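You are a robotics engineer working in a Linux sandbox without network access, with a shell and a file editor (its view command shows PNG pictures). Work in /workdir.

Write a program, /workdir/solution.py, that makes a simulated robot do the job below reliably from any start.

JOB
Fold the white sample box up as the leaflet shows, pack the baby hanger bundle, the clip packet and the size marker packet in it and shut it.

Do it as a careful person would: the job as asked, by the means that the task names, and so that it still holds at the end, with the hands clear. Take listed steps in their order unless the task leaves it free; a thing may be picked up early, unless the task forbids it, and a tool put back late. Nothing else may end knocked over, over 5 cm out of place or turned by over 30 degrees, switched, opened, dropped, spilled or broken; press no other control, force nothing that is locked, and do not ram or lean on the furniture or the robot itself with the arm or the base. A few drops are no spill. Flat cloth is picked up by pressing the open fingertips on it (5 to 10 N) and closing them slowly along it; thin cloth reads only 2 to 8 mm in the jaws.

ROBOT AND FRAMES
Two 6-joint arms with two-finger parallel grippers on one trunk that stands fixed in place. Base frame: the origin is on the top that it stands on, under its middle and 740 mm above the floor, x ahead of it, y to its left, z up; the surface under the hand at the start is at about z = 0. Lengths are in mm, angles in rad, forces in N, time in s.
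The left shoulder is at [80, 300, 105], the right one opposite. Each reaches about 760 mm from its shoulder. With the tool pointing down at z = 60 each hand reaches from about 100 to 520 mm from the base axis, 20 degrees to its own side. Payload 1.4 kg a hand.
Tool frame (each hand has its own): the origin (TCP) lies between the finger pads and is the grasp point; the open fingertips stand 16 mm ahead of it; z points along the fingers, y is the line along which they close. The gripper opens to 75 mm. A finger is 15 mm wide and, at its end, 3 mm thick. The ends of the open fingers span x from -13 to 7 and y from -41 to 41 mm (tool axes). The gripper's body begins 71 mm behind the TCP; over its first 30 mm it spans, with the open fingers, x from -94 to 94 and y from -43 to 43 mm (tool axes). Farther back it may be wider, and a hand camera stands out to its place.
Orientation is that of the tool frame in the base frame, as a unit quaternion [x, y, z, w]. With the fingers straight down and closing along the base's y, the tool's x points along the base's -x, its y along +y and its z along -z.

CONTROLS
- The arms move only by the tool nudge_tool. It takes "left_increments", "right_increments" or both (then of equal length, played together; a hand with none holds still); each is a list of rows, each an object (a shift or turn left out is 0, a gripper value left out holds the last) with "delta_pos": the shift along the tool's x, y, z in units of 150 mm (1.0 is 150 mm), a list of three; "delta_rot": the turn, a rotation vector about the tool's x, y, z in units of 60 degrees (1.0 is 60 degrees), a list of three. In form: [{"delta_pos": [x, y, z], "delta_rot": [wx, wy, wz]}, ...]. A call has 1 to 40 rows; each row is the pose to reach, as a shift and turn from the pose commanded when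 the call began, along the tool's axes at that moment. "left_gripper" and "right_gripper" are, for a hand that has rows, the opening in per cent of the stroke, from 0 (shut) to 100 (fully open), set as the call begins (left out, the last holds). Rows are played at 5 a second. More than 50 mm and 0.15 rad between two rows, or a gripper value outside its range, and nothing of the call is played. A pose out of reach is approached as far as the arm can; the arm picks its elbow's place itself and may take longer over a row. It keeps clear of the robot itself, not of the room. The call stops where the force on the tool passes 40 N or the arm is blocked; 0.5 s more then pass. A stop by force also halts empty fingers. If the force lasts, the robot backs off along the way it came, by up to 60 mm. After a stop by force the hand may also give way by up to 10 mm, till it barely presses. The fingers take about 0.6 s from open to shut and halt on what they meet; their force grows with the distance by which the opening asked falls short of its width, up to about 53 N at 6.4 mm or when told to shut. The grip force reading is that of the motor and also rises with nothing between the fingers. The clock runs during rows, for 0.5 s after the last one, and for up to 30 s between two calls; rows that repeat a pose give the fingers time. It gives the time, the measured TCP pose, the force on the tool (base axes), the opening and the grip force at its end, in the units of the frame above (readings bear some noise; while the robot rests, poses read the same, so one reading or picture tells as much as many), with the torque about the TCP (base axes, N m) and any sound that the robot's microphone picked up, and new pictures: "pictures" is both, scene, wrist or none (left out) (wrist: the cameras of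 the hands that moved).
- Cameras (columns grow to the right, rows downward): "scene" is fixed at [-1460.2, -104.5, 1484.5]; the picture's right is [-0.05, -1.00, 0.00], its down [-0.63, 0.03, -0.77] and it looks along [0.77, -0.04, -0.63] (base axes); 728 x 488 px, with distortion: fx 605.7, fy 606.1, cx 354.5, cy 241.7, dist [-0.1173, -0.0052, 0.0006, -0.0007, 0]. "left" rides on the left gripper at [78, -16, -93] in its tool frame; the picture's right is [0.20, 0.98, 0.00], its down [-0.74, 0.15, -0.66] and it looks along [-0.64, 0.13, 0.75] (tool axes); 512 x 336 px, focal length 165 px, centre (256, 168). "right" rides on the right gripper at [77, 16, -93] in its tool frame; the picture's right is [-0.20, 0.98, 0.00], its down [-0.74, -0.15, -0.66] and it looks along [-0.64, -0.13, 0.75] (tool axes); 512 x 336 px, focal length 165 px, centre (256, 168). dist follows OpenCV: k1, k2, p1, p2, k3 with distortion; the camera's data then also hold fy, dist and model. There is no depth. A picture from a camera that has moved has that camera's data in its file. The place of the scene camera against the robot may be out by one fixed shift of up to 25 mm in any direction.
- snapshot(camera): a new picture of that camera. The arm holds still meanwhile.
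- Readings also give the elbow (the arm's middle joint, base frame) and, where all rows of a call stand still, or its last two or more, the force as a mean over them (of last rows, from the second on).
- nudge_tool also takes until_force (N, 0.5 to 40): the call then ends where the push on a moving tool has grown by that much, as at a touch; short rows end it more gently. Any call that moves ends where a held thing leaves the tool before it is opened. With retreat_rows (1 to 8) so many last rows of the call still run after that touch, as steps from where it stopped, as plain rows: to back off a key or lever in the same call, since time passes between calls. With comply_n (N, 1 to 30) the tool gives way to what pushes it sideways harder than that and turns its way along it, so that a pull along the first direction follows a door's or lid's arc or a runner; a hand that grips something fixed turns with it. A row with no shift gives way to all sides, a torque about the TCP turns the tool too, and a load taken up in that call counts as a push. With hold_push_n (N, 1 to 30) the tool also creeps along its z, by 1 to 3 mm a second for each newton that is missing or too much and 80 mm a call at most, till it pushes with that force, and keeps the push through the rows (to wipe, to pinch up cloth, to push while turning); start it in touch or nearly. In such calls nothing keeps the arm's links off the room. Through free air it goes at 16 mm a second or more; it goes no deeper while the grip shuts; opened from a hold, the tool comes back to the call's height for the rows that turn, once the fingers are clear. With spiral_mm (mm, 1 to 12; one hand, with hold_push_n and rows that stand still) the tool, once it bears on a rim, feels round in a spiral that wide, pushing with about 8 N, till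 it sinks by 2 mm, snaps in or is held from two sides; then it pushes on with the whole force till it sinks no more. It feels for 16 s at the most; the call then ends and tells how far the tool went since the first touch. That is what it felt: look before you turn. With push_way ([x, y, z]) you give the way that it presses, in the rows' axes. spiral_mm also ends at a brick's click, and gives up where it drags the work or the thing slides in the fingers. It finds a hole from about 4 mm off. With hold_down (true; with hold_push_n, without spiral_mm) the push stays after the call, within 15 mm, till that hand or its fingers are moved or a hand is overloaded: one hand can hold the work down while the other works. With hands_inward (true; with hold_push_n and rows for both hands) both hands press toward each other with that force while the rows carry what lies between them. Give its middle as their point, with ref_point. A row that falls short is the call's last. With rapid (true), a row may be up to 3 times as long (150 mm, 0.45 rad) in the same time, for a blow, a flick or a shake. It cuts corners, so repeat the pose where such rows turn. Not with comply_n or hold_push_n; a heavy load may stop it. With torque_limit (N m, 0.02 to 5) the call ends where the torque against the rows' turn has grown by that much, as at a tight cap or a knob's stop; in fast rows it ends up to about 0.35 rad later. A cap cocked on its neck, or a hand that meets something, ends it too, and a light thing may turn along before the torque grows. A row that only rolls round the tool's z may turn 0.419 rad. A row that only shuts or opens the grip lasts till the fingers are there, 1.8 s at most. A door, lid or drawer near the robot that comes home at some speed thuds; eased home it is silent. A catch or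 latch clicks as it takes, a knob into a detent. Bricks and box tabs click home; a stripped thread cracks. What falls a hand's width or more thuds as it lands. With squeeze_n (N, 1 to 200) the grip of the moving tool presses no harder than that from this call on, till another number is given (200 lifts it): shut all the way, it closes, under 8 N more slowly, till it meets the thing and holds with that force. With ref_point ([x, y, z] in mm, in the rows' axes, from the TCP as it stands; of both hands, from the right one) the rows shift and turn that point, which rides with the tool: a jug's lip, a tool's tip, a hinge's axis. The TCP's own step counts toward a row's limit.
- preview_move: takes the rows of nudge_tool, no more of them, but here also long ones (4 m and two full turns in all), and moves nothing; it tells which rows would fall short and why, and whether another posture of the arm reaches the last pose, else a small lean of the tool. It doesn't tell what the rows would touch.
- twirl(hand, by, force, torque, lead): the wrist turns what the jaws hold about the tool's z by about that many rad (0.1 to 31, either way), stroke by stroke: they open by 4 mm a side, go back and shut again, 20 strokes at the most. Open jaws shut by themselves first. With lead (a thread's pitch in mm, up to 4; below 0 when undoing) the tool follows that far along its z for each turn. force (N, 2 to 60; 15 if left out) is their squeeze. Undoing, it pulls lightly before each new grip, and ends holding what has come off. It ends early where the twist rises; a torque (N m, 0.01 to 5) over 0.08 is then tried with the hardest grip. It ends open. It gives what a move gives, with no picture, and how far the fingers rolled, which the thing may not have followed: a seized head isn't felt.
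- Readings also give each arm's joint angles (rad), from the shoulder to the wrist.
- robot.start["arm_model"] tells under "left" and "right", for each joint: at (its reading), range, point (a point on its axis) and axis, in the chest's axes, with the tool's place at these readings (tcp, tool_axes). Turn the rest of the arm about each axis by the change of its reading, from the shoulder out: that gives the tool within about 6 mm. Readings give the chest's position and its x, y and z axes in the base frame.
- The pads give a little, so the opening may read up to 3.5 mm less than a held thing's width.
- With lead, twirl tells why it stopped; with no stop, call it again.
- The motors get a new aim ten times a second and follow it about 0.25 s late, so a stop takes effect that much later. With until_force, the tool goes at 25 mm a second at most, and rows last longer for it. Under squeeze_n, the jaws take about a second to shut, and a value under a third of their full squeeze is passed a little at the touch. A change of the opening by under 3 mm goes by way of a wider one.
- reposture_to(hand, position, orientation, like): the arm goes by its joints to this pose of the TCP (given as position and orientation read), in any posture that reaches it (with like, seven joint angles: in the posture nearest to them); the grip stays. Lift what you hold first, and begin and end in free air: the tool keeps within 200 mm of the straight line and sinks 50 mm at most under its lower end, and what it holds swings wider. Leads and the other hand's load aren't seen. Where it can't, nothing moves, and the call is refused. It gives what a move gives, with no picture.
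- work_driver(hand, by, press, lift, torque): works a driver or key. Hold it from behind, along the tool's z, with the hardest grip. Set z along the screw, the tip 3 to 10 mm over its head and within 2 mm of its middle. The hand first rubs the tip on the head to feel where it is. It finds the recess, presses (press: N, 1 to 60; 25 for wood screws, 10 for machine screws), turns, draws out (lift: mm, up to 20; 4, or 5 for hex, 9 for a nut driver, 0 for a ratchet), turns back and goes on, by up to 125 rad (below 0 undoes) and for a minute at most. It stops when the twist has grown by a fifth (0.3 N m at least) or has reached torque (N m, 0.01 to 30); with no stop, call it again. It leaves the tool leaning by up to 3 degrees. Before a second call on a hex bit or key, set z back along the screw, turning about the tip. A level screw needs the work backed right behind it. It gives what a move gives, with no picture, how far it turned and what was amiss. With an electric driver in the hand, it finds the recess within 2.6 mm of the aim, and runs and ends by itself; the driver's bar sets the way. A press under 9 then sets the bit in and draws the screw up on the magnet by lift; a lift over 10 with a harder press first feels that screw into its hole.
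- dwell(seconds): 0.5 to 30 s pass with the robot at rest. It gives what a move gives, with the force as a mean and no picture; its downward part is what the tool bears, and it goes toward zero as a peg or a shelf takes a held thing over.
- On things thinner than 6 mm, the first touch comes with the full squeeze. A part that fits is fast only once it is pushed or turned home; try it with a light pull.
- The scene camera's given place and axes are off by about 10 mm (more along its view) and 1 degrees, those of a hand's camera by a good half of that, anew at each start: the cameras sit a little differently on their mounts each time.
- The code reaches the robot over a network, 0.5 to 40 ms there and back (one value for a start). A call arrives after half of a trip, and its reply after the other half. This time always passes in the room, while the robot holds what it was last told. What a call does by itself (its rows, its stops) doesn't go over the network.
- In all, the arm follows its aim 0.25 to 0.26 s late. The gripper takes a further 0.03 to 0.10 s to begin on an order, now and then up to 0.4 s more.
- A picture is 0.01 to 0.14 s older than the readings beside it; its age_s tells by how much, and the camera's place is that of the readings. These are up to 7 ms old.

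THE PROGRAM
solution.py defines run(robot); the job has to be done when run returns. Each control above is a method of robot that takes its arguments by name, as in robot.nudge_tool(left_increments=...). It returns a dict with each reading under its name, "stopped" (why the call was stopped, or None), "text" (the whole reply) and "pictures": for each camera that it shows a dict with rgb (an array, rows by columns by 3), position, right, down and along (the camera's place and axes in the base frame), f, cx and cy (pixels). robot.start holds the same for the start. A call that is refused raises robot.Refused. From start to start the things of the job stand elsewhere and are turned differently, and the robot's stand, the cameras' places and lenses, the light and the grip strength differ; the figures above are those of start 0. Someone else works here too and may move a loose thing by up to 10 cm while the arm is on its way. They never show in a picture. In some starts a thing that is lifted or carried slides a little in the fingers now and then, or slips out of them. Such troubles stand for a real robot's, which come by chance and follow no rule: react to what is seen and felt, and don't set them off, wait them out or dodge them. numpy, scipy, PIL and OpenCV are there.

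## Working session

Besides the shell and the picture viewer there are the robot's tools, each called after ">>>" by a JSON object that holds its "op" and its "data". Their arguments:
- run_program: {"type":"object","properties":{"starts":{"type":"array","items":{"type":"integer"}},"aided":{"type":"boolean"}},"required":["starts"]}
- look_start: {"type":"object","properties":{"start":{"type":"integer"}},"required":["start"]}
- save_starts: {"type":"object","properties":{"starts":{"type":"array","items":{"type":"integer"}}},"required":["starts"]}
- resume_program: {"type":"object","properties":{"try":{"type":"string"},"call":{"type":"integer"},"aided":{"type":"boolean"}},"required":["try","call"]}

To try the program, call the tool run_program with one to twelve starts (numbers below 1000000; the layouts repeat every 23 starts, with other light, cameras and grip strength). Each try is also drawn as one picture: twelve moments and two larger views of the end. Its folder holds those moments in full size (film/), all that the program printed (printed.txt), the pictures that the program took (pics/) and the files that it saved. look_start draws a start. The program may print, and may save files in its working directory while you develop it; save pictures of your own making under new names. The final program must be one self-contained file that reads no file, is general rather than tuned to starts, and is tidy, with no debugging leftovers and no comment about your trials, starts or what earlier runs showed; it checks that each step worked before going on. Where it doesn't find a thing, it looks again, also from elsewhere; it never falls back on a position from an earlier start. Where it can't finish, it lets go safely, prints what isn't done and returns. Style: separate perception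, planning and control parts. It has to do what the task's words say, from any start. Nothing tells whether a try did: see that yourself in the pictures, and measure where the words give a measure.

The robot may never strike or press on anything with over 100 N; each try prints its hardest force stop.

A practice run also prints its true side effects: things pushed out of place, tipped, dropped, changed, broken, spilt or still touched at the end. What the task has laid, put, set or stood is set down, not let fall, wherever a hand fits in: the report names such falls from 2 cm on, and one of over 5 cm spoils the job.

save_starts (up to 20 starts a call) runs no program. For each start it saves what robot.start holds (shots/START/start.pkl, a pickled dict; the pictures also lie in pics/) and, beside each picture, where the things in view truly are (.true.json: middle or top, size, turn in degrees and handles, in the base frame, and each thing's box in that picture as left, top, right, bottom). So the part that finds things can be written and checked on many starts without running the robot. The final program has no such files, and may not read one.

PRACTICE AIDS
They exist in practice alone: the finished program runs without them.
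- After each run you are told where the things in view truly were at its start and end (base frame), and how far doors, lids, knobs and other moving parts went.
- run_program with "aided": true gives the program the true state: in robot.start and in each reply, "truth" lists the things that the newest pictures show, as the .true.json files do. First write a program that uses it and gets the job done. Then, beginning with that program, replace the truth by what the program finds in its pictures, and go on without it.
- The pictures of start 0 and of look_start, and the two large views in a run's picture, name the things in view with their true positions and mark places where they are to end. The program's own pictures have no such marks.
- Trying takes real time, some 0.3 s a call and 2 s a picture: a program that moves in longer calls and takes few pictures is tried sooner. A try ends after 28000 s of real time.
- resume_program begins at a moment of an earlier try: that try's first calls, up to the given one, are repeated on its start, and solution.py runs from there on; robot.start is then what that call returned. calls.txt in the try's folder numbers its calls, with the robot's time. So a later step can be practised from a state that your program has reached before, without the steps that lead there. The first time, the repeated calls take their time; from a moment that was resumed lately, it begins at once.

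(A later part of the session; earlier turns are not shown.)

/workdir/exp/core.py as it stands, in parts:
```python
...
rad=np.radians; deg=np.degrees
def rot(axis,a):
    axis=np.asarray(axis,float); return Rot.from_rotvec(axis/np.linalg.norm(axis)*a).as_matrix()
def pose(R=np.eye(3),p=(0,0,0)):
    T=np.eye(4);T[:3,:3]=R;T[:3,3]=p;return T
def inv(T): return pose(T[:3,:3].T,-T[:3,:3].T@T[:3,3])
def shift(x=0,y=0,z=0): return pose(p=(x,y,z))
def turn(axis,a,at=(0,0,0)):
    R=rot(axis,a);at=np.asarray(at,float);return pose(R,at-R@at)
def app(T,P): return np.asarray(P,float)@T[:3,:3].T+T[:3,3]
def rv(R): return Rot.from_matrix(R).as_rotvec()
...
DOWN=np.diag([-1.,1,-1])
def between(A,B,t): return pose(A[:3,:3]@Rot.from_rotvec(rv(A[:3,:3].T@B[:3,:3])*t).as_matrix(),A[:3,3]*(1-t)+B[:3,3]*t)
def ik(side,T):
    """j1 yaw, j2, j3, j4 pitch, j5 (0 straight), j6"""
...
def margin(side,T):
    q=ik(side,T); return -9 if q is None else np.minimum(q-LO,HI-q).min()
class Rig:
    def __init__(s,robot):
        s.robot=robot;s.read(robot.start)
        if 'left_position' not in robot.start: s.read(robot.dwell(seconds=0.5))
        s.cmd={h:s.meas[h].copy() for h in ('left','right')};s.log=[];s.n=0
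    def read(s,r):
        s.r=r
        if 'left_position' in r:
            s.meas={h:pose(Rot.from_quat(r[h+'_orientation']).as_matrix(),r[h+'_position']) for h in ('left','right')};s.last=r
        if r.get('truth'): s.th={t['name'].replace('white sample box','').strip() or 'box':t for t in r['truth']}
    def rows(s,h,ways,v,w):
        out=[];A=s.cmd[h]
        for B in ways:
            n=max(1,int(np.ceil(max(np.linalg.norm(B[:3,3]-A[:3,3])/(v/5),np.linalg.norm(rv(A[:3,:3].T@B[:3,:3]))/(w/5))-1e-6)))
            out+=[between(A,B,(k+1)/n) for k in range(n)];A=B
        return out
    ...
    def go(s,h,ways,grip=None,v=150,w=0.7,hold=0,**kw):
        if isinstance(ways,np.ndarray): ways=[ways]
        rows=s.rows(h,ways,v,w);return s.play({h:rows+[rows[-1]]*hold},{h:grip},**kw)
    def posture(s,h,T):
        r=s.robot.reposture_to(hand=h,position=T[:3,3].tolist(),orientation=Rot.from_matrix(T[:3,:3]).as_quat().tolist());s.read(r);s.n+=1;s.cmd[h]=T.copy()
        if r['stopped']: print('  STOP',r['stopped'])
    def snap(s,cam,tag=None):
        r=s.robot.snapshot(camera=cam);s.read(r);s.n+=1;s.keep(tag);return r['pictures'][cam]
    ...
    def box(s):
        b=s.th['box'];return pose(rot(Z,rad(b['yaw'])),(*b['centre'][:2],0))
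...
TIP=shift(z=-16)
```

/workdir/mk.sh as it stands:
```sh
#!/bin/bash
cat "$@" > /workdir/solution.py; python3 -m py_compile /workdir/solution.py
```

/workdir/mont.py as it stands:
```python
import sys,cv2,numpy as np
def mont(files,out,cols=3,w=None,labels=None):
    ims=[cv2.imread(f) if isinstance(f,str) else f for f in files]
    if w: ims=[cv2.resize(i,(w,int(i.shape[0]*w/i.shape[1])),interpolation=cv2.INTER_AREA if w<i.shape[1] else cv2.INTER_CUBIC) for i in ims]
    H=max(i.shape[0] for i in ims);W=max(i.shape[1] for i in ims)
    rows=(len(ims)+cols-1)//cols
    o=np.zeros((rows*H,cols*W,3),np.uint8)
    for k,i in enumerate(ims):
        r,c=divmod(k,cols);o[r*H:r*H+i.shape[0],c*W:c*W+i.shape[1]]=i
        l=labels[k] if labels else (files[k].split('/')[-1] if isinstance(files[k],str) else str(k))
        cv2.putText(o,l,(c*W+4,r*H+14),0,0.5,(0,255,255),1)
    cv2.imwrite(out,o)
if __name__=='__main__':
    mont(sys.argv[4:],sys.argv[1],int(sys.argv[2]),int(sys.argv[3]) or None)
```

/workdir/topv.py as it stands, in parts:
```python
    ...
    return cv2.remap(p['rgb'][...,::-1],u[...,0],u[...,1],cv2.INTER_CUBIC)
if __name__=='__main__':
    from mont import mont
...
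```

```bash
cd /workdir; cat > a3.py <<'E'
import pickle,cv2,sys
sys.path.insert(0,'exp');from core import *
from scipy.optimize import least_squares
from scipy.ndimage import map_coordinates
V=np.array([[0,-212.8],[44,-212.8],[47,-215.7],[78,-215.7],[81,-212.8],[106.3,-212.8],[109.3,-150.1],[114.3,-148.4],[158,-148.4],[168,-128.3],[168,-88.2],[169.9,-88.2],[169.9,88.2],[168,88.2],[168,128.3],[158,148.4],[114.3,148.4],[107.9,155.9],[121.2,159.5],[135.8,173.5],[147.6,191.6],[157.4,211.2],[157.4,297.1],[106.6,317.1],[102.3,324.7],[90.8,373.1],[0,373.1]])
segs=[(i,i+1) for i in range(len(V)-1) if i not in(1,3,6,10,12,16,23)]
P=[];N=[]
for i,j in segs:
    n=max(2,int(np.linalg.norm(V[i]-V[j])/4));d=(V[j]-V[i])/np.linalg.norm(V[j]-V[i])
    for s in(1,-1):
        for t in (np.arange(n)+1)/(n+1): p=V[i]*(1-t)+V[j]*t;P.append((p[0]*s,p[1],3));N.append((d[1]*s,-d[0],0))
P=np.array(P);N=np.array(N);f=164.8
def pr(C,P):
    q=app(inv(C),P);return q[:,:2]/q[:,2:]*f+(255.5,167.5),q[:,2]
def d6(x): return pose(Rot.from_rotvec(x[:3]/200).as_matrix(),x[3:6])
def match(C,im,rng):
    u,z=pr(C,P);tt=pr(C,P+np.cross(N,Z))[0]-u;n=np.c_[tt[:,1],-tt[:,0]];n/=np.linalg.norm(n,axis=1)[:,None]
    n*=np.sign(((pr(C,P+N)[0]-u)*n).sum(1))[:,None]
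    ss=np.arange(-rng-2,rng+2.01,.25);q=u[:,None]+ss[None,:,None]*n[:,None]
    gr=map_coordinates(im.mean(2),[q[...,1],q[...,0]],order=3,cval=0);bl=map_coordinates(im[...,2]-im[...,0],[q[...,1],q[...,0]],order=1)
    G=gr[:,4:-12]-gr[:,12:-4];m=G.argmax(1);r=np.arange(len(u))
    ok=(z>20)&(G.max(1)>30)&(bl[r,m+16]>8)&(u[:,0]>5)&(u[:,0]<505)&(u[:,1]>5)&(u[:,1]<330)
    return P[ok],u[ok]+ss[m+8][ok,None]*n[ok],n[ok]
def fk(h,q,frames=False):
    T=shift(60,300 if h=='left' else -300,105);F=[]
    for M,ax,a in ((np.eye(4),Z,q[0]),(shift(20),Y,q[1]),(shift(z=264),Y,q[2]),(shift(-60,0,245),Y,q[3]),(shift(z=74.3),-X,q[4]),(np.eye(4),Z,q[5])):
        T=T@M;F.append((T[:3,3].copy(),T[:3,:3]@ax));T=T@pose(rot(ax,a))
    T=T@shift(45,0,165.6)
    return (T,F) if frames else T
if __name__=='__main__':
  for run in ('012_start12','012_start13','012_start35'):
    L=pickle.load(open(f'runs/{run}/log.pkl','rb'))[:26];b=L[0]['truth']['box'];B=pose(rot(Z,rad(b['yaw'])),(*b['centre'][:2],0))
    D=[]
    for e in L:
        p=e['pics']['right'];C0=pose(Rot.from_matrix(np.stack([p['right'],p['down'],p['along']],1)).as_matrix(),p['position']);C=inv(B)@C0;im=p['rgb'].astype(float)
        for rng in (18,12,8,5,3,2):
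            p3,u,n=match(C,im,rng)
            r=least_squares(lambda x:np.r_[((pr(C@d6(x),p3)[0]-u)*n).sum(1),x*.05],np.zeros(6),loss='soft_l1',f_scale=.3,max_nfev=20);C=C@d6(r.x)
        sd=np.sqrt(np.diag(np.linalg.inv(r.jac.T@r.jac)))*.3
        q=ik('right',e['meas']['right']);D.append(dict(q=q,C=B@C,M=inv(e['meas']['right'])@C0,sd=sd,n=len(u),qc=ik('right',e.get('cmd',e['meas']['right'])),qj=e['last']['right_joint angles'],obs=(p3,u,n),B=B,res=np.median(abs(r.fun[:-6]))))
    print(run,[(d['n'],round(d['sd'].max(),1),round(d['res'],2)) for d in D].__repr__().replace('np.float64',''));pickle.dump(D,open(f'v/{run}.pkl','wb'))
    print(np.abs(fk('right',D[0]['q'])-L[0]['meas']['right']).max(), np.array([d['M'][:3,3] for d in D]).std(0))
E
python3 a3.py
cat > a4.py <<'E'
from a3 import *
for run in ('012_start12','012_start13','012_start35'):
    D=[d for d in pickle.load(open(f'v/{run}.pkl','rb')) if d['sd'].max()<1.2 and d['res']<.2];M=D[len(D)//2]['M']
    def grav(q):
        T,F=fk('right',q,True);ms=[(1.47,(F[1][0]+F[2][0])/2),(1.,(F[2][0]+F[3][0])/2),(.47,F[4][0]),(.4,F[4][0]),(.6,app(T,(-45,0,-90)))]
        return np.array([sum(np.cross((c-p)/1e3,(0,0,-9.81*m))@a for k,(m,c) in enumerate(ms) if k>=j-1) for j,(p,a) in enumerate(F)])
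    G=[grav(d['q']) for d in D]
    for mode in range(4):
        def err(x):
            o=[]
            for d,g in zip(D,G):
                q=d['q']+rad(x[:6])
                if mode>=1: q=q+rad(x[12:18])*g
                if mode>=2: q=q+rad(x[18:24])*np.tanh((d['qc']-d['q'])/.002)
                if mode>=3: q=q+rad(x[24:30])*np.tanh(g/.05)
                T=fk('right',q);Tt=d['C']@inv(M@d6(x[6:12]));o.append(np.r_[Tt[:3,3]-T[:3,3],rv(Tt[:3,:3]@T[:3,:3].T)*120])
            return np.array(o)
        r=least_squares(lambda x:np.r_[err(x).ravel(),x*.2],np.zeros(30),loss='soft_l1')
        e=err(r.x);print(run,len(D),mode,'rms',np.sqrt((e**2).mean(0)).round(1),'|',r.x[:6],r.x[6:12],(r.x[12:12+6*mode]).round(2).tolist())
E
python3 a4.py
```

```text
012_start12 [(121, (1.2), (0.01)), (150, (0.5), (0.01)), (178, (0.3), (0.0)), (250, (0.2), (0.01)), (88, (0.5), (0.02)), (133, (0.8), (0.01)), (95, (0.6), (0.01)), (117, (1.6), (0.01)), (126, (0.8), (0.0)), (151, (1.1), (0.0)), (166, (1.1), (0.0)), (152, (0.9), (0.01)), (129, (0.6), (0.01)), (129, (0.9), (0.01)), (80, (1.2), (0.02)), (133, (0.4), (0.0)), (112, (1.7), (0.02)), (184, (0.8), (0.0)), (92, (0.9), (0.0)), (128, (0.7), (0.0)), (232, (0.2), (0.01)), (123, (0.6), (0.02)), (158, (0.8), (0.0)), (140, (0.5), (0.02)), (182, (0.6), (0.0)), (111, (1.0), (0.01))]
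0.058827669550282735 [0.7 0.4 0.3]
012_start13 [(113, (1.3), (0.01)), (147, (0.6), (0.01)), (146, (0.4), (0.0)), (199, (0.5), (0.01)), (138, (0.2), (0.0)), (114, (1.4), (0.01)), (142, (1.4), (0.01)), (109, (0.6), (0.01)), (123, (0.8), (0.01)), (136, (1.6), (0.0)), (154, (0.9), (0.0)), (170, (0.8), (0.0)), (125, (0.9), (0.01)), (146, (0.5), (0.01)), (131, (1.1), (0.0)), (86, (1.3), (0.0)), (159, (0.5), (0.01)), (123, (1.5), (0.01)), (159, (1.8), (0.01)), (86, (1.2), (0.02)), (149, (0.4), (0.0)), (196, (0.5), (0.0)), (120, (0.3), (0.01)), (139, (0.6), (0.0)), (167, (0.3), (0.01)), (168, (0.5), (0.0))]
0.05504007650432641 [0.4 0.5 0.2]
012_start35 [(123, (1.2), (0.01)), (155, (0.4), (0.0)), (171, (0.3), (0.01)), (255, (0.2), (0.01)), (96, (0.4), (0.02)), (134, (0.8), (0.01)), (94, (0.6), (0.01)), (119, (1.0), (0.01)), (133, (0.8), (0.01)), (152, (1.1), (0.01)), (168, (1.1), (0.0)), (146, (0.9), (0.01)), (134, (0.7), (0.01)), (132, (0.8), (0.0)), (84, (1.2), (0.01)), (148, (0.4), (0.0)), (115, (1.7), (0.0)), (183, (0.8), (0.01)), (86, (0.9), (0.01)), (128, (0.7), (0.0)), (239, (0.2), (0.0)), (126, (0.6), (0.01)), (170, (0.7), (0.01)), (148, (0.5), (0.02)), (187, (0.5), (0.0)), (112, (1.0), (0.01))]
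0.05879658628219886 [0.4 0.8 0.3]
012_start12 23 0 rms [0.8 1.2 1.2 0.4 0.7 0.5] | [-0.2 -1.4  2.2 -2.6 -0.9  2.9] [-0.5  0.7  0.4  1.7  5.1  2.9] []
012_start12 23 1 rms [0.7 1.2 0.5 0.4 0.6 0.5] | [-0.2 -2.2  3.  -2.3 -0.9  2.9] [-0.5  0.4  0.2  1.8  4.2  4.1] [0.0, 0.15, -0.19, 0.75, 0.94, 0.0]
012_start12 23 2 rms [0.7 1.2 0.4 0.4 0.6 0.3] | [-0.2 -2.2  3.3 -2.3 -0.8  2.8] [-0.5  0.4  0.1  1.8  4.2  3.8] [-0.0, 0.14, -0.25, 0.85, 1.08, 0.0, -0.06, -0.07, -0.08, -0.05, 0.02, -0.14]
012_start12 23 3 rms [0.7 1.2 0.4 0.4 0.6 0.3] | [-0.2 -1.1  1.7 -2.3 -0.8  2.8] [-0.5  0.4  0.1  1.8  4.2  3.9] [-0.0, 0.14, -0.26, 0.8, 0.54, -0.0, -0.07, -0.07, -0.08, -0.05, 0.04, -0.14, 0.0, -1.09, 1.66, 0.02, 0.12, 0.0]
012_start13 18 0 rms [0.6 0.7 0.6 0.5 0.5 0.5] | [-0.8 -0.3  0.5 -0.5  1.7 -0.6] [ 2.6 -0.4  3.  -5.4  3.2  2. ] []
012_start13 18 1 rms [0.5 0.7 0.5 0.5 0.4 0.5] | [-0.8 -0.3  0.5 -0.4  1.7 -0.6] [ 2.5 -0.5  2.8 -5.4  2.9  2.5] [0.0, 0.01, -0.01, 0.56, -0.0, 0.0]
012_start13 18 2 rms [0.4 0.5 0.5 0.4 0.3 0.3] | [-0.8 -0.5  0.6 -0.5  1.8 -0.6] [ 2.5 -0.5  2.8 -5.4  3.2  2.3] [-0.0, 0.03, -0.01, 0.58, -0.58, 0.0, -0.14, -0.11, -0.05, -0.05, -0.13, -0.12]
012_start13 18 3 rms [0.4 0.5 0.5 0.4 0.3 0.3] | [-0.9 -0.2  0.3 -0.5  1.8 -0.6] [ 2.5 -0.5  2.8 -5.4  3.2  2.3] [-0.0, 0.03, -0.01, 0.53, -0.13, 0.0, -0.13, -0.11, -0.04, -0.05, -0.14, -0.13, -0.0, -0.23, 0.27, 0.01, -0.08, 0.0]
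012_start35 25 0 rms [0.8 1.2 1.1 0.4 0.7 0.6] | [-0.2 -1.4  2.2 -2.4 -0.9  2.8] [-0.6 -0.6  2.5 -2.5  0.7  1.3] []
012_start35 25 1 rms [0.8 1.3 0.5 0.4 0.6 0.6] | [-0.2 -2.3  2.9 -2.2 -0.9  2.8] [-0.4 -0.8  2.3 -2.5 -0.1  2.4] [-0.0, 0.15, -0.18, 0.53, 1.06, 0.0]
012_start35 25 2 rms [0.8 1.2 0.4 0.4 0.6 0.4] | [-0.2 -2.2  3.2 -2.3 -0.9  2.7] [-0.5 -0.8  2.3 -2.4 -0.1  2.1] [0.0, 0.14, -0.25, 0.64, 1.31, -0.0, -0.06, -0.08, -0.11, -0.07, 0.05, -0.14]
012_start35 25 3 rms [0.8 1.2 0.4 0.4 0.6 0.4] | [-0.2 -1.1  1.6 -2.2 -0.9  2.7] [-0.5 -0.9  2.2 -2.5 -0.1  2.1] [-0.0, 0.14, -0.24, 0.35, 1.04, 0.0, -0.07, -0.08, -0.1, -0.07, 0.06, -0.14, 0.0, -1.12, 1.59, 0.1, 0.06, 0.0]
```

```bash
cd /workdir
cat > a5.py <<'E'
from a3 import *
np.set_printoptions(precision=2)
for run in ('012_start12','012_start13'):
    L=pickle.load(open(f'runs/{run}/log.pkl','rb'))[:26]
    E=[];S=[]
    for a,b in zip(L[:-2],L[1:-1]):
        qc=ik('right',b['cmd']);q=ik('right',b['meas']['right']);v=qc-ik('right',between(a['cmd'],b['cmd'],.9))
        E.append(deg(qc-q));S.append(np.sign(v))
    E=np.array(E);S=np.array(S)
    for j in range(6): print(j,np.sort(E[S[:,j]>0,j]).round(1),np.sort(E[S[:,j]<0,j]).round(1))
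    print(L[3]['last']['right_joint angles'],ik('right',L[3]['meas']['right']).round(3).tolist())
L=pickle.load(open(f'runs/012_start12/log.pkl','rb'))[:26]
from mont import mont
ims=[]
for w in (75,40,0):
    S=np.array([e['pics']['right']['rgb'] for e in L if abs(e['last']['right_grip_width']-w)<2]);m=S.max(0)
    ims.append(cv2.resize(((m[110:336,90:440,::-1]/255.)**.6*255).astype('u1'),None,fx=1.8,fy=1.8,interpolation=cv2.INTER_CUBIC))
mont(ims,'v/a.png',3)
E
python3 a5.py
```

```text
0 [0.2 0.3 0.4 0.4 0.5 0.5 0.5 0.5 0.6 0.6 0.6 0.6 0.8] [-0.6 -0.5 -0.4 -0.4 -0.3 -0.3 -0.3 -0.2 -0.2 -0.2 -0.1]
1 [-0.6  0.7  0.7  0.8  0.8  0.9  1.   1.1  1.1  1.1  1.2  1.2] [-1.3 -1.2 -1.2 -0.9 -0.9 -0.9 -0.7 -0.7 -0.6 -0.4 -0.1 -0. ]
2 [-0.9 -0.9  0.2  0.4  0.4  0.6  0.7  0.7  0.7  0.7  0.7  0.8  0.9  1.   1.1  1.1  1.5] [-1.7 -1.5 -1.4 -1.2 -1.2 -1.1 -1.1]
3 [-0.6  0.5  0.5  0.6  0.7  0.7  0.8  0.8  0.9  1.   1.1  1.3] [-1.2 -1.1 -1.  -0.9 -0.9 -0.8 -0.8 -0.7 -0.6 -0.4 -0.3 -0.2]
4 [0.3 0.4 0.5 0.5 0.6 0.7 0.7 0.8 0.8 0.9 0.9 1.1] [-1.1 -1.1 -1.  -0.9 -0.9 -0.9 -0.8 -0.8 -0.7 -0.7 -0.7  0.3]
5 [0.6 0.7 0.8 0.9 0.9 0.9 1.  1.1 1.1] [-1.  -0.8 -0.8 -0.8 -0.8 -0.7 -0.7 -0.6 -0.6 -0.5 -0.5 -0.5 -0.4 -0.4 -0.4]
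[-0.468, 0.009, 0.0, 1.822, 1.22, 1.435, -1.642] [-0.465, 0.006, 1.826, 1.217, 0.137, -1.639]
0 [0.  0.1 0.1 0.2 0.3 0.3 0.3 0.3 0.6 0.7] [-0.5 -0.5 -0.5 -0.4 -0.4 -0.4 -0.3 -0.3 -0.2 -0.2 -0.   0.   0.1  0.3]
1 [0.6 0.6 0.7 0.8 0.8 0.9 1.1 1.1 1.1 1.1 1.3] [-1.4 -1.2 -1.2 -1.  -0.9 -0.9 -0.8 -0.7 -0.6 -0.6 -0.5 -0.4 -0. ]
2 [-1.2  0.3  0.4  0.5  0.5  0.6  0.7  0.7  0.8  0.9  0.9  1.   1.   1. ] [-1.8 -1.6 -1.4 -1.2 -1.2 -1.1 -0.8 -0.8 -0.7 -0.6]
3 [0.  0.3 0.4 0.5 0.6 0.7 0.8 0.9 1.1 1.2] [-1.2 -1.1 -1.1 -1.  -1.  -0.9 -0.9 -0.9 -0.8 -0.8 -0.7 -0.6 -0.6 -0.5]
4 [0.4 0.5 0.5 0.5 0.6 0.6 0.6 0.7 0.7 0.9 1.1] [-1.1 -1.  -1.  -0.9 -0.9 -0.9 -0.8 -0.8 -0.7 -0.7 -0.6 -0.5 -0.2]
5 [0.3 0.6 0.6 0.6 0.6 0.7 0.8 1.1 1.1 1.2] [-1.2 -1.1 -1.  -1.  -0.9 -0.8 -0.8 -0.8 -0.7 -0.7 -0.7 -0.6 -0.6 -0.2]
[-0.661, 0.169, 0.0, 1.639, 1.243, 1.435, -1.649] [-0.658, 0.167, 1.643, 1.238, 0.136, -1.645]
```

View /workdir/v/a.png

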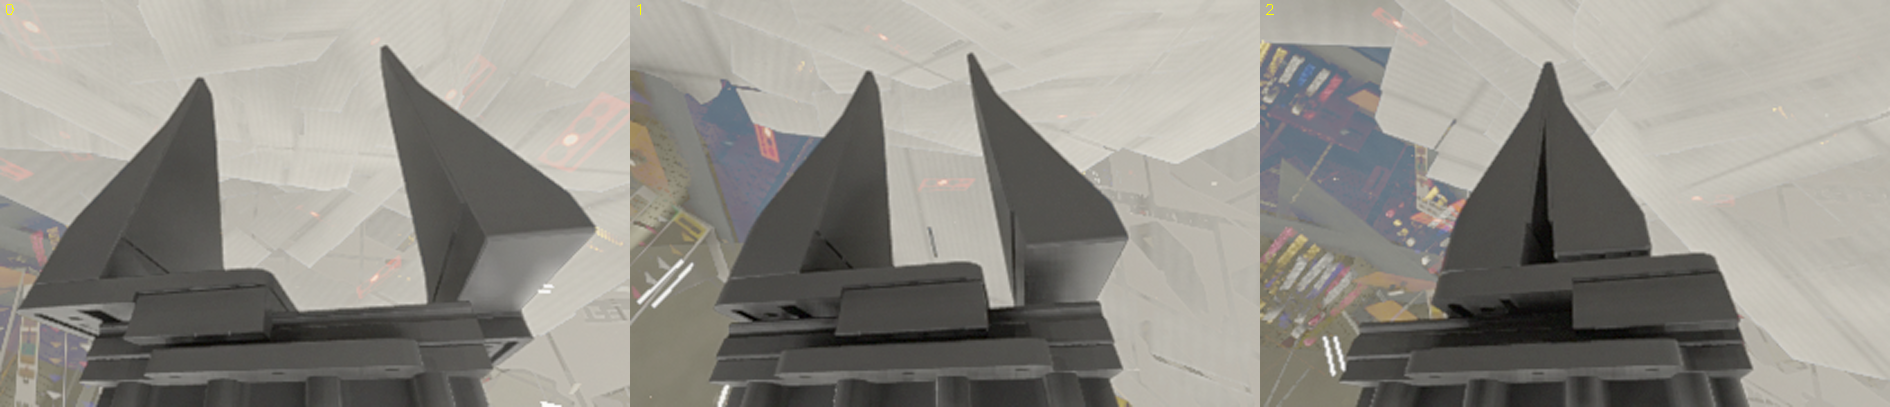

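```bash
cd /workdir
cat > a6.py <<'E'
from a3 import *
D=pickle.load(open('v/012_start12.pkl','rb'));M=D[len(D)//2]['M']@d6(np.array([-0.5,0.4,0.2,1.8,4.2,4.1]))
def tri(obs,s):
    def res(P): return np.concatenate([pr(M,np.array([P+(0,s*w/2,0)]))[0][0]-(np.array(u)+.5)/1.8+.5-(90,110) for w,u in obs])
    r=least_squares(res,np.array([0,0,-10.]));print(r.x,r.fun)
tri([(75,(385,46)),(40,(341,54)),(0,(289,63))],1)
tri([(75,(487,235)),(40,(398,238)),(0,(294,253))],1)
tri([(75,(595,230)),(40,(498,237)),(0,(390,250))],1)
tri([(75,(572,193)),(40,(482,202)),(0,(383,213))],1)
tri([(75,(415,88)),(40,(364,96)),(0,(305,105))],1)
tri([(75,(200,78)),(40,(239,72)),(0,(287,63))],-1)
tri([(75,(20,305)),(40,(87,304)),(0,(173,305))],-1)
tri([(75,(75,218)),(40,(132,213)),(0,(200,207))],-1)
E
python3 a6.py
python3 - <<'E'
s=open('exp/core.py').read()
s=s.replace("class Rig:",'''def fk(h,q):
    T=shift(60,300 if h=='left' else -300,105)
    for M,ax,a in zip((np.eye(4),shift(20),shift(z=264),shift(-60,0,245),shift(z=74.3),np.eye(4)),(Z,Y,Y,Y,-X,Z),q): T=T@M@pose(rot(ax,a))
    return T@shift(45,0,165.6)
DQ={'right':rad([-0.2,-1.4,2.2,-2.6,-0.9,2.9]),'left':np.zeros(6)}
BAND=rad([0.35,0.9,0.95,0.85,0.75,0.75])
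class Rig:''')
s=s.replace("    def posture(s,h,T):",'''    def true(s,h): return fk(h,ik(h,s.meas[h])+DQ[h])
    def mv(s,h,ways,grip=None,v=150,w=0.7,hold=1,**kw):
        if isinstance(ways,np.ndarray): ways=[ways]
        if not hasattr(s,'aim'): s.aim={};s.ff={}
        A=s.aim.get(h,s.true(h));keep=s.cmd[h];s.cmd[h]=A;rows=s.rows(h,ways,v,w*.85);s.cmd[h]=keep
        q0=ik(h,A);f=s.ff.get(h,np.zeros(6));out=[]
        for T in rows:
            q=ik(h,T);f=np.clip(f+3*(q-q0),-BAND,BAND);q0=q;out.append(fk(h,q-DQ[h]+f))
            if margin(h,out[-1])<0: print('  LIMIT',deg(q))
        s.aim[h]=rows[-1];s.ff[h]=f
        r=s.go(h,out,grip,v=249,w=.74,hold=hold,**kw)
        if r['stopped']: s.aim[h]=s.true(h);s.ff[h]=0*f
        return r
    def tell(s,tag,h='right'):
        T=s.true(h);e=inv(s.aim[h])@T;b=s.th.get('box',{});Bi=inv(s.box())
        ang=' '.join(''.join(w[0] for w in n.split())+f"={t['now']:.0f}" for n,t in s.th.items() if 'now' in t and abs(t['now'])>1.5)
        print(f"{tag} tip{app(Bi@T,(0,0,16)).round()} e{(Bi[:3,:3]@(T[:3,3]-s.aim[h][:3,3])).round()} {deg(np.linalg.norm(rv(e[:3,:3]))):.0f}d F{(Bi[:3,:3]@s.last[h+'_ft_force']).round()} g{s.last[h+'_grip_width']:.0f}/{s.last[h+'_grip_force']:.0f} {[int(v) for v in b.get('centre',[])]}{b.get('yaw'):.0f} t{b.get('tilt')} {ang}".replace('. ',' ').replace('.]',']'))
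    def posture(s,h,T):''')
open('exp/core.py','w').write(s)
E
cat > exp/e3.py <<'E'
def run(robot):
    g=Rig(robot);h='right';g.snap('scene')
    def at(th,r,n=0): return B@shift(-111.5,0,1.5)@turn(Y,rad(th-90))@shift(-n,0,r)@pose(rot(Z,-np.pi/2)@DOWN)@TIP
    for th in (70,90,110,130,145):
        B=g.box();now=g.th['left side']['now'];t0=max(33,now);out=-B[:3,0]
        if now<30:
            A=shift(z=-4)@at(t0,34)
            g.mv(h,shift(*(out*45+Z*20))@A,grip=24,squeeze_n=200);g.mv(h,shift(*(out*45))@A);g.tell('low')
            g.mv(h,A,v=40);g.tell('in');g.mv(h,at(t0,25),v=40);g.tell('in')
        else:
            g.mv(h,at(t0,25),w=.4);g.tell('in')
        g.mv(h,at(t0,25),grip=0,hold=4);g.tell('shut')
        for t in np.linspace(t0,th,4)[1:]:
            g.mv(h,at(t,23),w=0.4);g.tell(f'at {t:.0f}')
        g.mv(h,[at(u,25) for u in np.linspace(th,th-35,4)[1:]],w=0.4,hold=1);g.tell('back')
        g.mv(h,g.aim[h],grip=24,hold=2,pictures='both');g.tell('open')
        g.read(robot.dwell(seconds=4));g.tell('wait')
E
./mk.sh exp/core.py exp/e3.py
```

```text
[6.8 0.9 6.5] [ 0.4  0.  -0.7  0.   0.3 -0.1]
[  8.3   4.1 -66.8] [ 0.9 -0.9 -1.9  2.1  0.9 -1.3]
[  5.9  23.4 -66.9] [ 0.6  0.1 -1.1  1.   0.5 -1.1]
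[  7.1  23.5 -59.8] [ 0.4  0.  -0.7  0.3  0.3 -0.3]
[  2.    6.1 -14.7] [ 0.3 -0.  -0.6  0.1  0.3 -0. ]
[ 6.  -0.4  7.9] [-0.1  0.2  0.3 -0.3 -0.1  0.1]
[  4.9 -23.2 -73. ] [-0.1  2.8  0.6  0.7 -0.5 -3.2]
[  4.9 -22.6 -51.5] [ 0.2  0.9 -0.2  0.1 -0.  -1. ]
```

>>> {"op": "resume_program", "data": {"try": "runs/008_start12", "call": 38, "aided": true}}

```text
start 12: the program ran to its end; ended at 150 s after 44 calls; force stops 0; side effects: samples left side is still touched; picture: runs/013_start12/film.png
truly, at the start (base frame, mm): white sample box middle [320.0, -315.0, 2.0], turned 53.0 degrees; baby hanger bundle middle [210.0, 102.0, 8.0], turned 49.0 degrees; white sample box inside top [319.0, -314.0, 3.0], turned 53.0 degrees; clip packet middle [310.0, 314.0, 9.0], turned -21.0 degrees; size marker packet middle [537.0, -549.0, 9.0], turned -139.0 degrees; white sample box right side middle [405.0, -203.0, 2.0], turned to 0.0 degrees (shut 90.0, open 0.0); white sample box front wall middle [417.0, -388.0, 2.0], turned to -0.0 degrees (shut 90.0, open 0.0); white sample box right front ear middle [499.0, -274.0, 2.0], turned to -0.0 degrees (shut 90.0, open 0.0); white sample box wall top middle [443.0, -408.0, 2.0], turned to -0.0 degrees (shut 90.0, open 0.0); white sample box inner wall middle [468.0, -427.0, 2.0], turned to -0.0 degrees (shut 90.0, open 0.0); white sample box back wall middle [224.0, -242.0, 2.0], turned to -0.0 degrees (shut 90.0, open 0.0); white sample box right back ear middle [311.0, -132.0, 2.0], turned to 0.0 degrees (shut 90.0, open 0.0); leaflet middle [572.0, -137.0, 133.0], turned -34.0 degrees; white sample box left side middle [236.0, -427.0, 2.0], turned to 0.0 degrees (shut 90.0, open 0.0); white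 sample box left front ear middle [330.0, -498.0, 2.0], turned to -0.0 degrees (shut 90.0, open 0.0); white sample box left back ear middle [142.0, -356.0, 2.0], turned to 0.0 degrees (shut 90.0, open 0.0)
truly, at the end (base frame, mm): white sample box middle [338.0, -303.0, 2.0], turned 52.0 degrees; baby hanger bundle middle [210.0, 102.0, 8.0], turned 49.0 degrees; white sample box inside top [337.0, -302.0, 3.0], turned 52.0 degrees; clip packet middle [310.0, 314.0, 9.0], turned -21.0 degrees; size marker packet middle [537.0, -549.0, 9.0], turned -139.0 degrees; white sample box left side middle [270.0, -391.0, 31.0], turned to 90.4 degrees (shut 90.0, open 0.0); white sample box left front ear middle [363.0, -464.0, 31.0], turned to -1.1 degrees (shut 90.0, open 0.0); white sample box left back ear middle [177.0, -320.0, 31.0], turned to -1.1 degrees (shut 90.0, open 0.0); white sample box front wall middle [434.0, -378.0, 2.0], turned to 0.0 degrees (shut 90.0, open 0.0); white sample box back wall middle [243.0, -229.0, 2.0], turned to 0.0 degrees (shut 90.0, open 0.0); white sample box wall top middle [459.0, -397.0, 2.0], turned to 0.0 degrees (shut 90.0, open 0.0); white sample box inner wall middle [485.0, -417.0, 2.0], turned to 0.0 degrees (shut 90.0, open 0.0); white sample box right side middle [425.0, -192.0, 2.0], turned to 0.3 degrees (shut 90.0, open 0.0); white sample box left lid wing middle [69.0, -259.0, 2.0], turned to 0.0 degrees (shut 90.0, open 0.0); white sample box lid middle [152.0, -158.0, 2.0], turned to -0.0 degrees (shut 90.0, open 0.0); white sample box right front ear middle [518.0, -265.0, 2.0], turned to 0.5 degrees (shut 90.0, open 0.0)
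truly, parts that move: white sample box right side turns from 90 (shut) to 0 (open) degrees: 0 at the start, 0 to 0.3 on the way, 0.3 at the end; white sample box front wall turns from 90 (shut) to 0 (open) degrees: -0 at the start, -0 to 0.6 on the way, 0 at the end; white sample box right front ear turns from 90 (shut) to 0 (open) degrees: -0 at the start, -0 to 0.5 on the way, 0.5 at the end; white sample box wall top turns from 90 (shut) to 0 (open) degrees: -0 at the start, -0 to -0 on the way, 0 at the end; white sample box inner wall turns from 90 (shut) to 0 (open) degrees: -0 at the start, -0 to -0 on the way, 0 at the end; white sample box back wall turns from 90 (shut) to 0 (open) degrees: -0 at the start, -0.6 to -0 on the way, 0 at the end; white sample box right back ear turns from 90 (shut) to 0 (open) degrees: 0 at the start, 0 to 0.2 on the way, 0 at the end; white sample box left side turns from 90 (shut) to 0 (open) degrees: 0 at the start, 0 to 139.1 on the way, 90.4 at the end
 2]53 t0 ls=48
at 71 tip[-122   -4   28] e[ 4 -2  5] 3d F[-2 -4  1] g2/51 [332, -305, 2]53 t0 ls=66
at 90 tip[-113   -4   31] e[ 5 -1  6] 4d F[-1  4  0] g2/50 [332, -304, 2]53 t0 ls=85
back tip[-128   -3   26] e[-1 -3  4] 2d F[3 4 1] g2/50 [332, -312, 2]52 t0 ls=53
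open tip[-128   -3   25] e[-1 -3  3] 2d F[2 4 0] g24/0 [332, -312, 2]52 t0 ls=42
wait tip[-128   -3   26] e[-1 -3  3] 2d F[ 3  3 -0] g24/0 [332, -312, 2]52 t0 ls=42
in tip[-131   -3   20] e[-1 -3  2] 1d F[4 3 0] g24/0 [332, -312, 2]52 t0 ls=42
shut tip[-131   -3   21] e[-1 -3  2] 1d F[4 4 0] g2/50 [332, -312, 2]52 t0 ls=40
at 64 tip[-123   -3   25] e[ 2 -1  3] 3d F[-2 -4  1] g2/50 [333, -308, 2]52 t0 ls=61
at 87 tip[-113   -4   29] e[ 2 -2  5] 3d F[-1  3 -1] g2/50 [333, -308, 2]52 t0 ls=83
at 110 tip[-104   -4   29] e[ 3 -4  6] 3d F[-1  5  2] g2/50 [334, -309, 2]52 t0 ls=106
back tip[-118   -5   28] e[-1 -5  2] 2d F[ 2 -0  2] g2/51 [333, -314, 2]51 t0 ls=73
open tip[-122   -2   27] e[-1 -4  2] 1d F[ 2 -2  2] g24/0 [335, -311, 2]52 t0 ls=59
wait tip[-123   -2   27] e[-2 -3  1] 1d F[ 1 -1  1] g24/0 [335, -310, 2]52 t0 ls=58
in tip[-127   -0   24] e[-2 -0  1] 2d F[ 2  4 -0] g24/0 [335, -310, 2]52 t0 ls=53
shut tip[-126   -1   25] e[-1 -1  2] 2d F[3 4 0] g2/50 [335, -310, 2]52 t0 ls=56
at 82 tip[-116   -2   29] e[ 1 -1  4] 3d F[-1  1 -2] g2/50 [337, -307, 2]52 t0 ls=79
at 106 tip[-105   -1   30] e[ 2 -2  6] 3d F[-2  4  1] g2/50 [337, -308, 2]52 t0 ls=102
at 130 tip[-94  -2  26] e[ 2 -3  8] 2d F[-3  2  2] g2/50 [335, -310, 2]52 t0 ls=127
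back tip[-109   -3   30] e[-3 -3  3] 1d F[ 1 -4  2] g2/50 [334, -314, 2]51 t0 ls=94
open tip[-118   -3   30] e[-3 -3  3] 1d F[ 1 -3  0] g24/0 [339, -306, 2]52 t0 ls=74
wait tip[-118   -2   29] e[-3 -3  3] 1d F[ 1 -3 -0] g24/0 [339, -306, 2]52 t0 ls=73
in tip[-121   -3   28] e[-2 -3  2] 1d F[1 0 3] g24/0 [339, -306, 2]52 t0 ls=65
shut tip[-120   -3   28] e[-1 -3  2] 2d F[-0 -2  5] g2/50 [340, -305, 2]52 t0 ls=71
at 97 tip[-109   -3   30] e[ 0 -3  6] 3d F[-2  5  0] g2/50 [340, -305, 2]52 t0 ls=94
at 121 tip[-99  -3  29] e[ 1 -3  8] 2d F[-3  3  2] g2/50 [340, -306, 2]52 t0 ls=118
  LIMIT [  1.7  39.2  97.2  86.  -39.1  55.4]
at 145 tip[-89  -4  24] e[ 1 -4 10] 4d F[-2  3  4] g2/50 [339, -308, 2]51 t0 ls=139 lfe=-4 lbe=-4
back tip[-102   -4   29] e[-6 -2  4] 1d F[ 2 -3  3] g2/50 [334, -311, 2]51 t0 ls=109
open tip[-109   -5   28] e[-5 -2  3] 2d F[ 1 -2  1] g24/1 [338, -303, 2]52 t0 ls=90
wait tip[-110   -5   28] e[-5 -2  3] 2d F[ 2 -3  0] g24/0 [338, -303, 2]52 t0 ls=90
```

```bash
cd /workdir
cat > a5.py <<'E'
from a3 import *
np.set_printoptions(precision=2)
A=[];Tq=[]
for run in ('012_start12','012_start13'):
    L=pickle.load(open(f'runs/{run}/log.pkl','rb'))[:25]
    for b in L:
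        qc=ik('right',b['cmd']);q=ik('right',b['meas']['right']);T,F=fk('right',q,True)
        f=np.array(b['last']['right_ft_force']);m=np.array(b['last']['right_moment'])
        Tq.append([(np.cross((T[:3,3]-p)/1e3,f)+m)@a for p,a in F]);A.append(qc-q)
A=np.array(A);Tq=np.array(Tq)
for j in range(6): print(j,np.polyfit(A[:,j],Tq[:,j],1),np.corrcoef(A[:,j],Tq[:,j])[0,1].round(2),np.abs(Tq[:,j]).mean().round(2))
E
python3 a5.py; for g in egl osmesa; do MUJOCO_GL=$g timeout 60 python3 -c "
import mujoco,time
m=mujoco.MjModel.from_xml_string('<mujoco><worldbody><geom size=\"1\"/></worldbody></mujoco>');d=mujoco.MjData(m);r=mujoco.Renderer(m,336,512);r.update_scene(d);t=time.time();print(r.render().shape,time.time()-t)" 2>&1 | tail -1; done; ls -l --time-style=full-iso runs/012*/solution.py runs/012*/printed.txt runs/012*/pics/001_right.png
```

```text
0 [-28.63  -0.  ] -0.49 0.33
1 [21.39  0.02] 0.76 0.4
2 [-80.83  -0.17] -0.96 1.4
3 [32.34  0.01] 0.51 0.86
4 [-2.99 -0.02] -0.28 0.12
5 [-1.55  0.02] -0.17 0.11
AttributeError: 'NoneType' object has no attribute 'eglQueryString'
AttributeError: 'NoneType' object has no attribute 'glGetError'
-rw-r--r-- 1 agent agent 199915 1970-01-01 00:00:00.000000000 +0000 runs/012_start12/pics/001_right.png
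-rw-r--r-- 1 agent agent      0 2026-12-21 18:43:20.099352921 +0000 runs/012_start12/printed.txt
-rw-r--r-- 1 agent agent   5993 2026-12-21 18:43:18.765757333 +0000 runs/012_start12/solution.py
-rw-r--r-- 1 agent agent 202978 1970-01-01 00:00:00.000000000 +0000 runs/012_start13/pics/001_right.png
-rw-r--r-- 1 agent agent      0 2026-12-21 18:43:19.420088563 +0000 runs/012_start13/printed.txt
-rw-r--r-- 1 agent agent   5993 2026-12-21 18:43:18.076646222 +0000 runs/012_start13/solution.py
-rw-r--r-- 1 agent agent 214756 1970-01-01 00:00:00.000000000 +0000 runs/012_start35/pics/001_right.png
-rw-r--r-- 1 agent agent      0 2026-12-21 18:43:19.252025380 +0000 runs/012_start35/printed.txt
-rw-r--r-- 1 agent agent   5993 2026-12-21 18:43:17.912314619 +0000 runs/012_start35/solution.py
```

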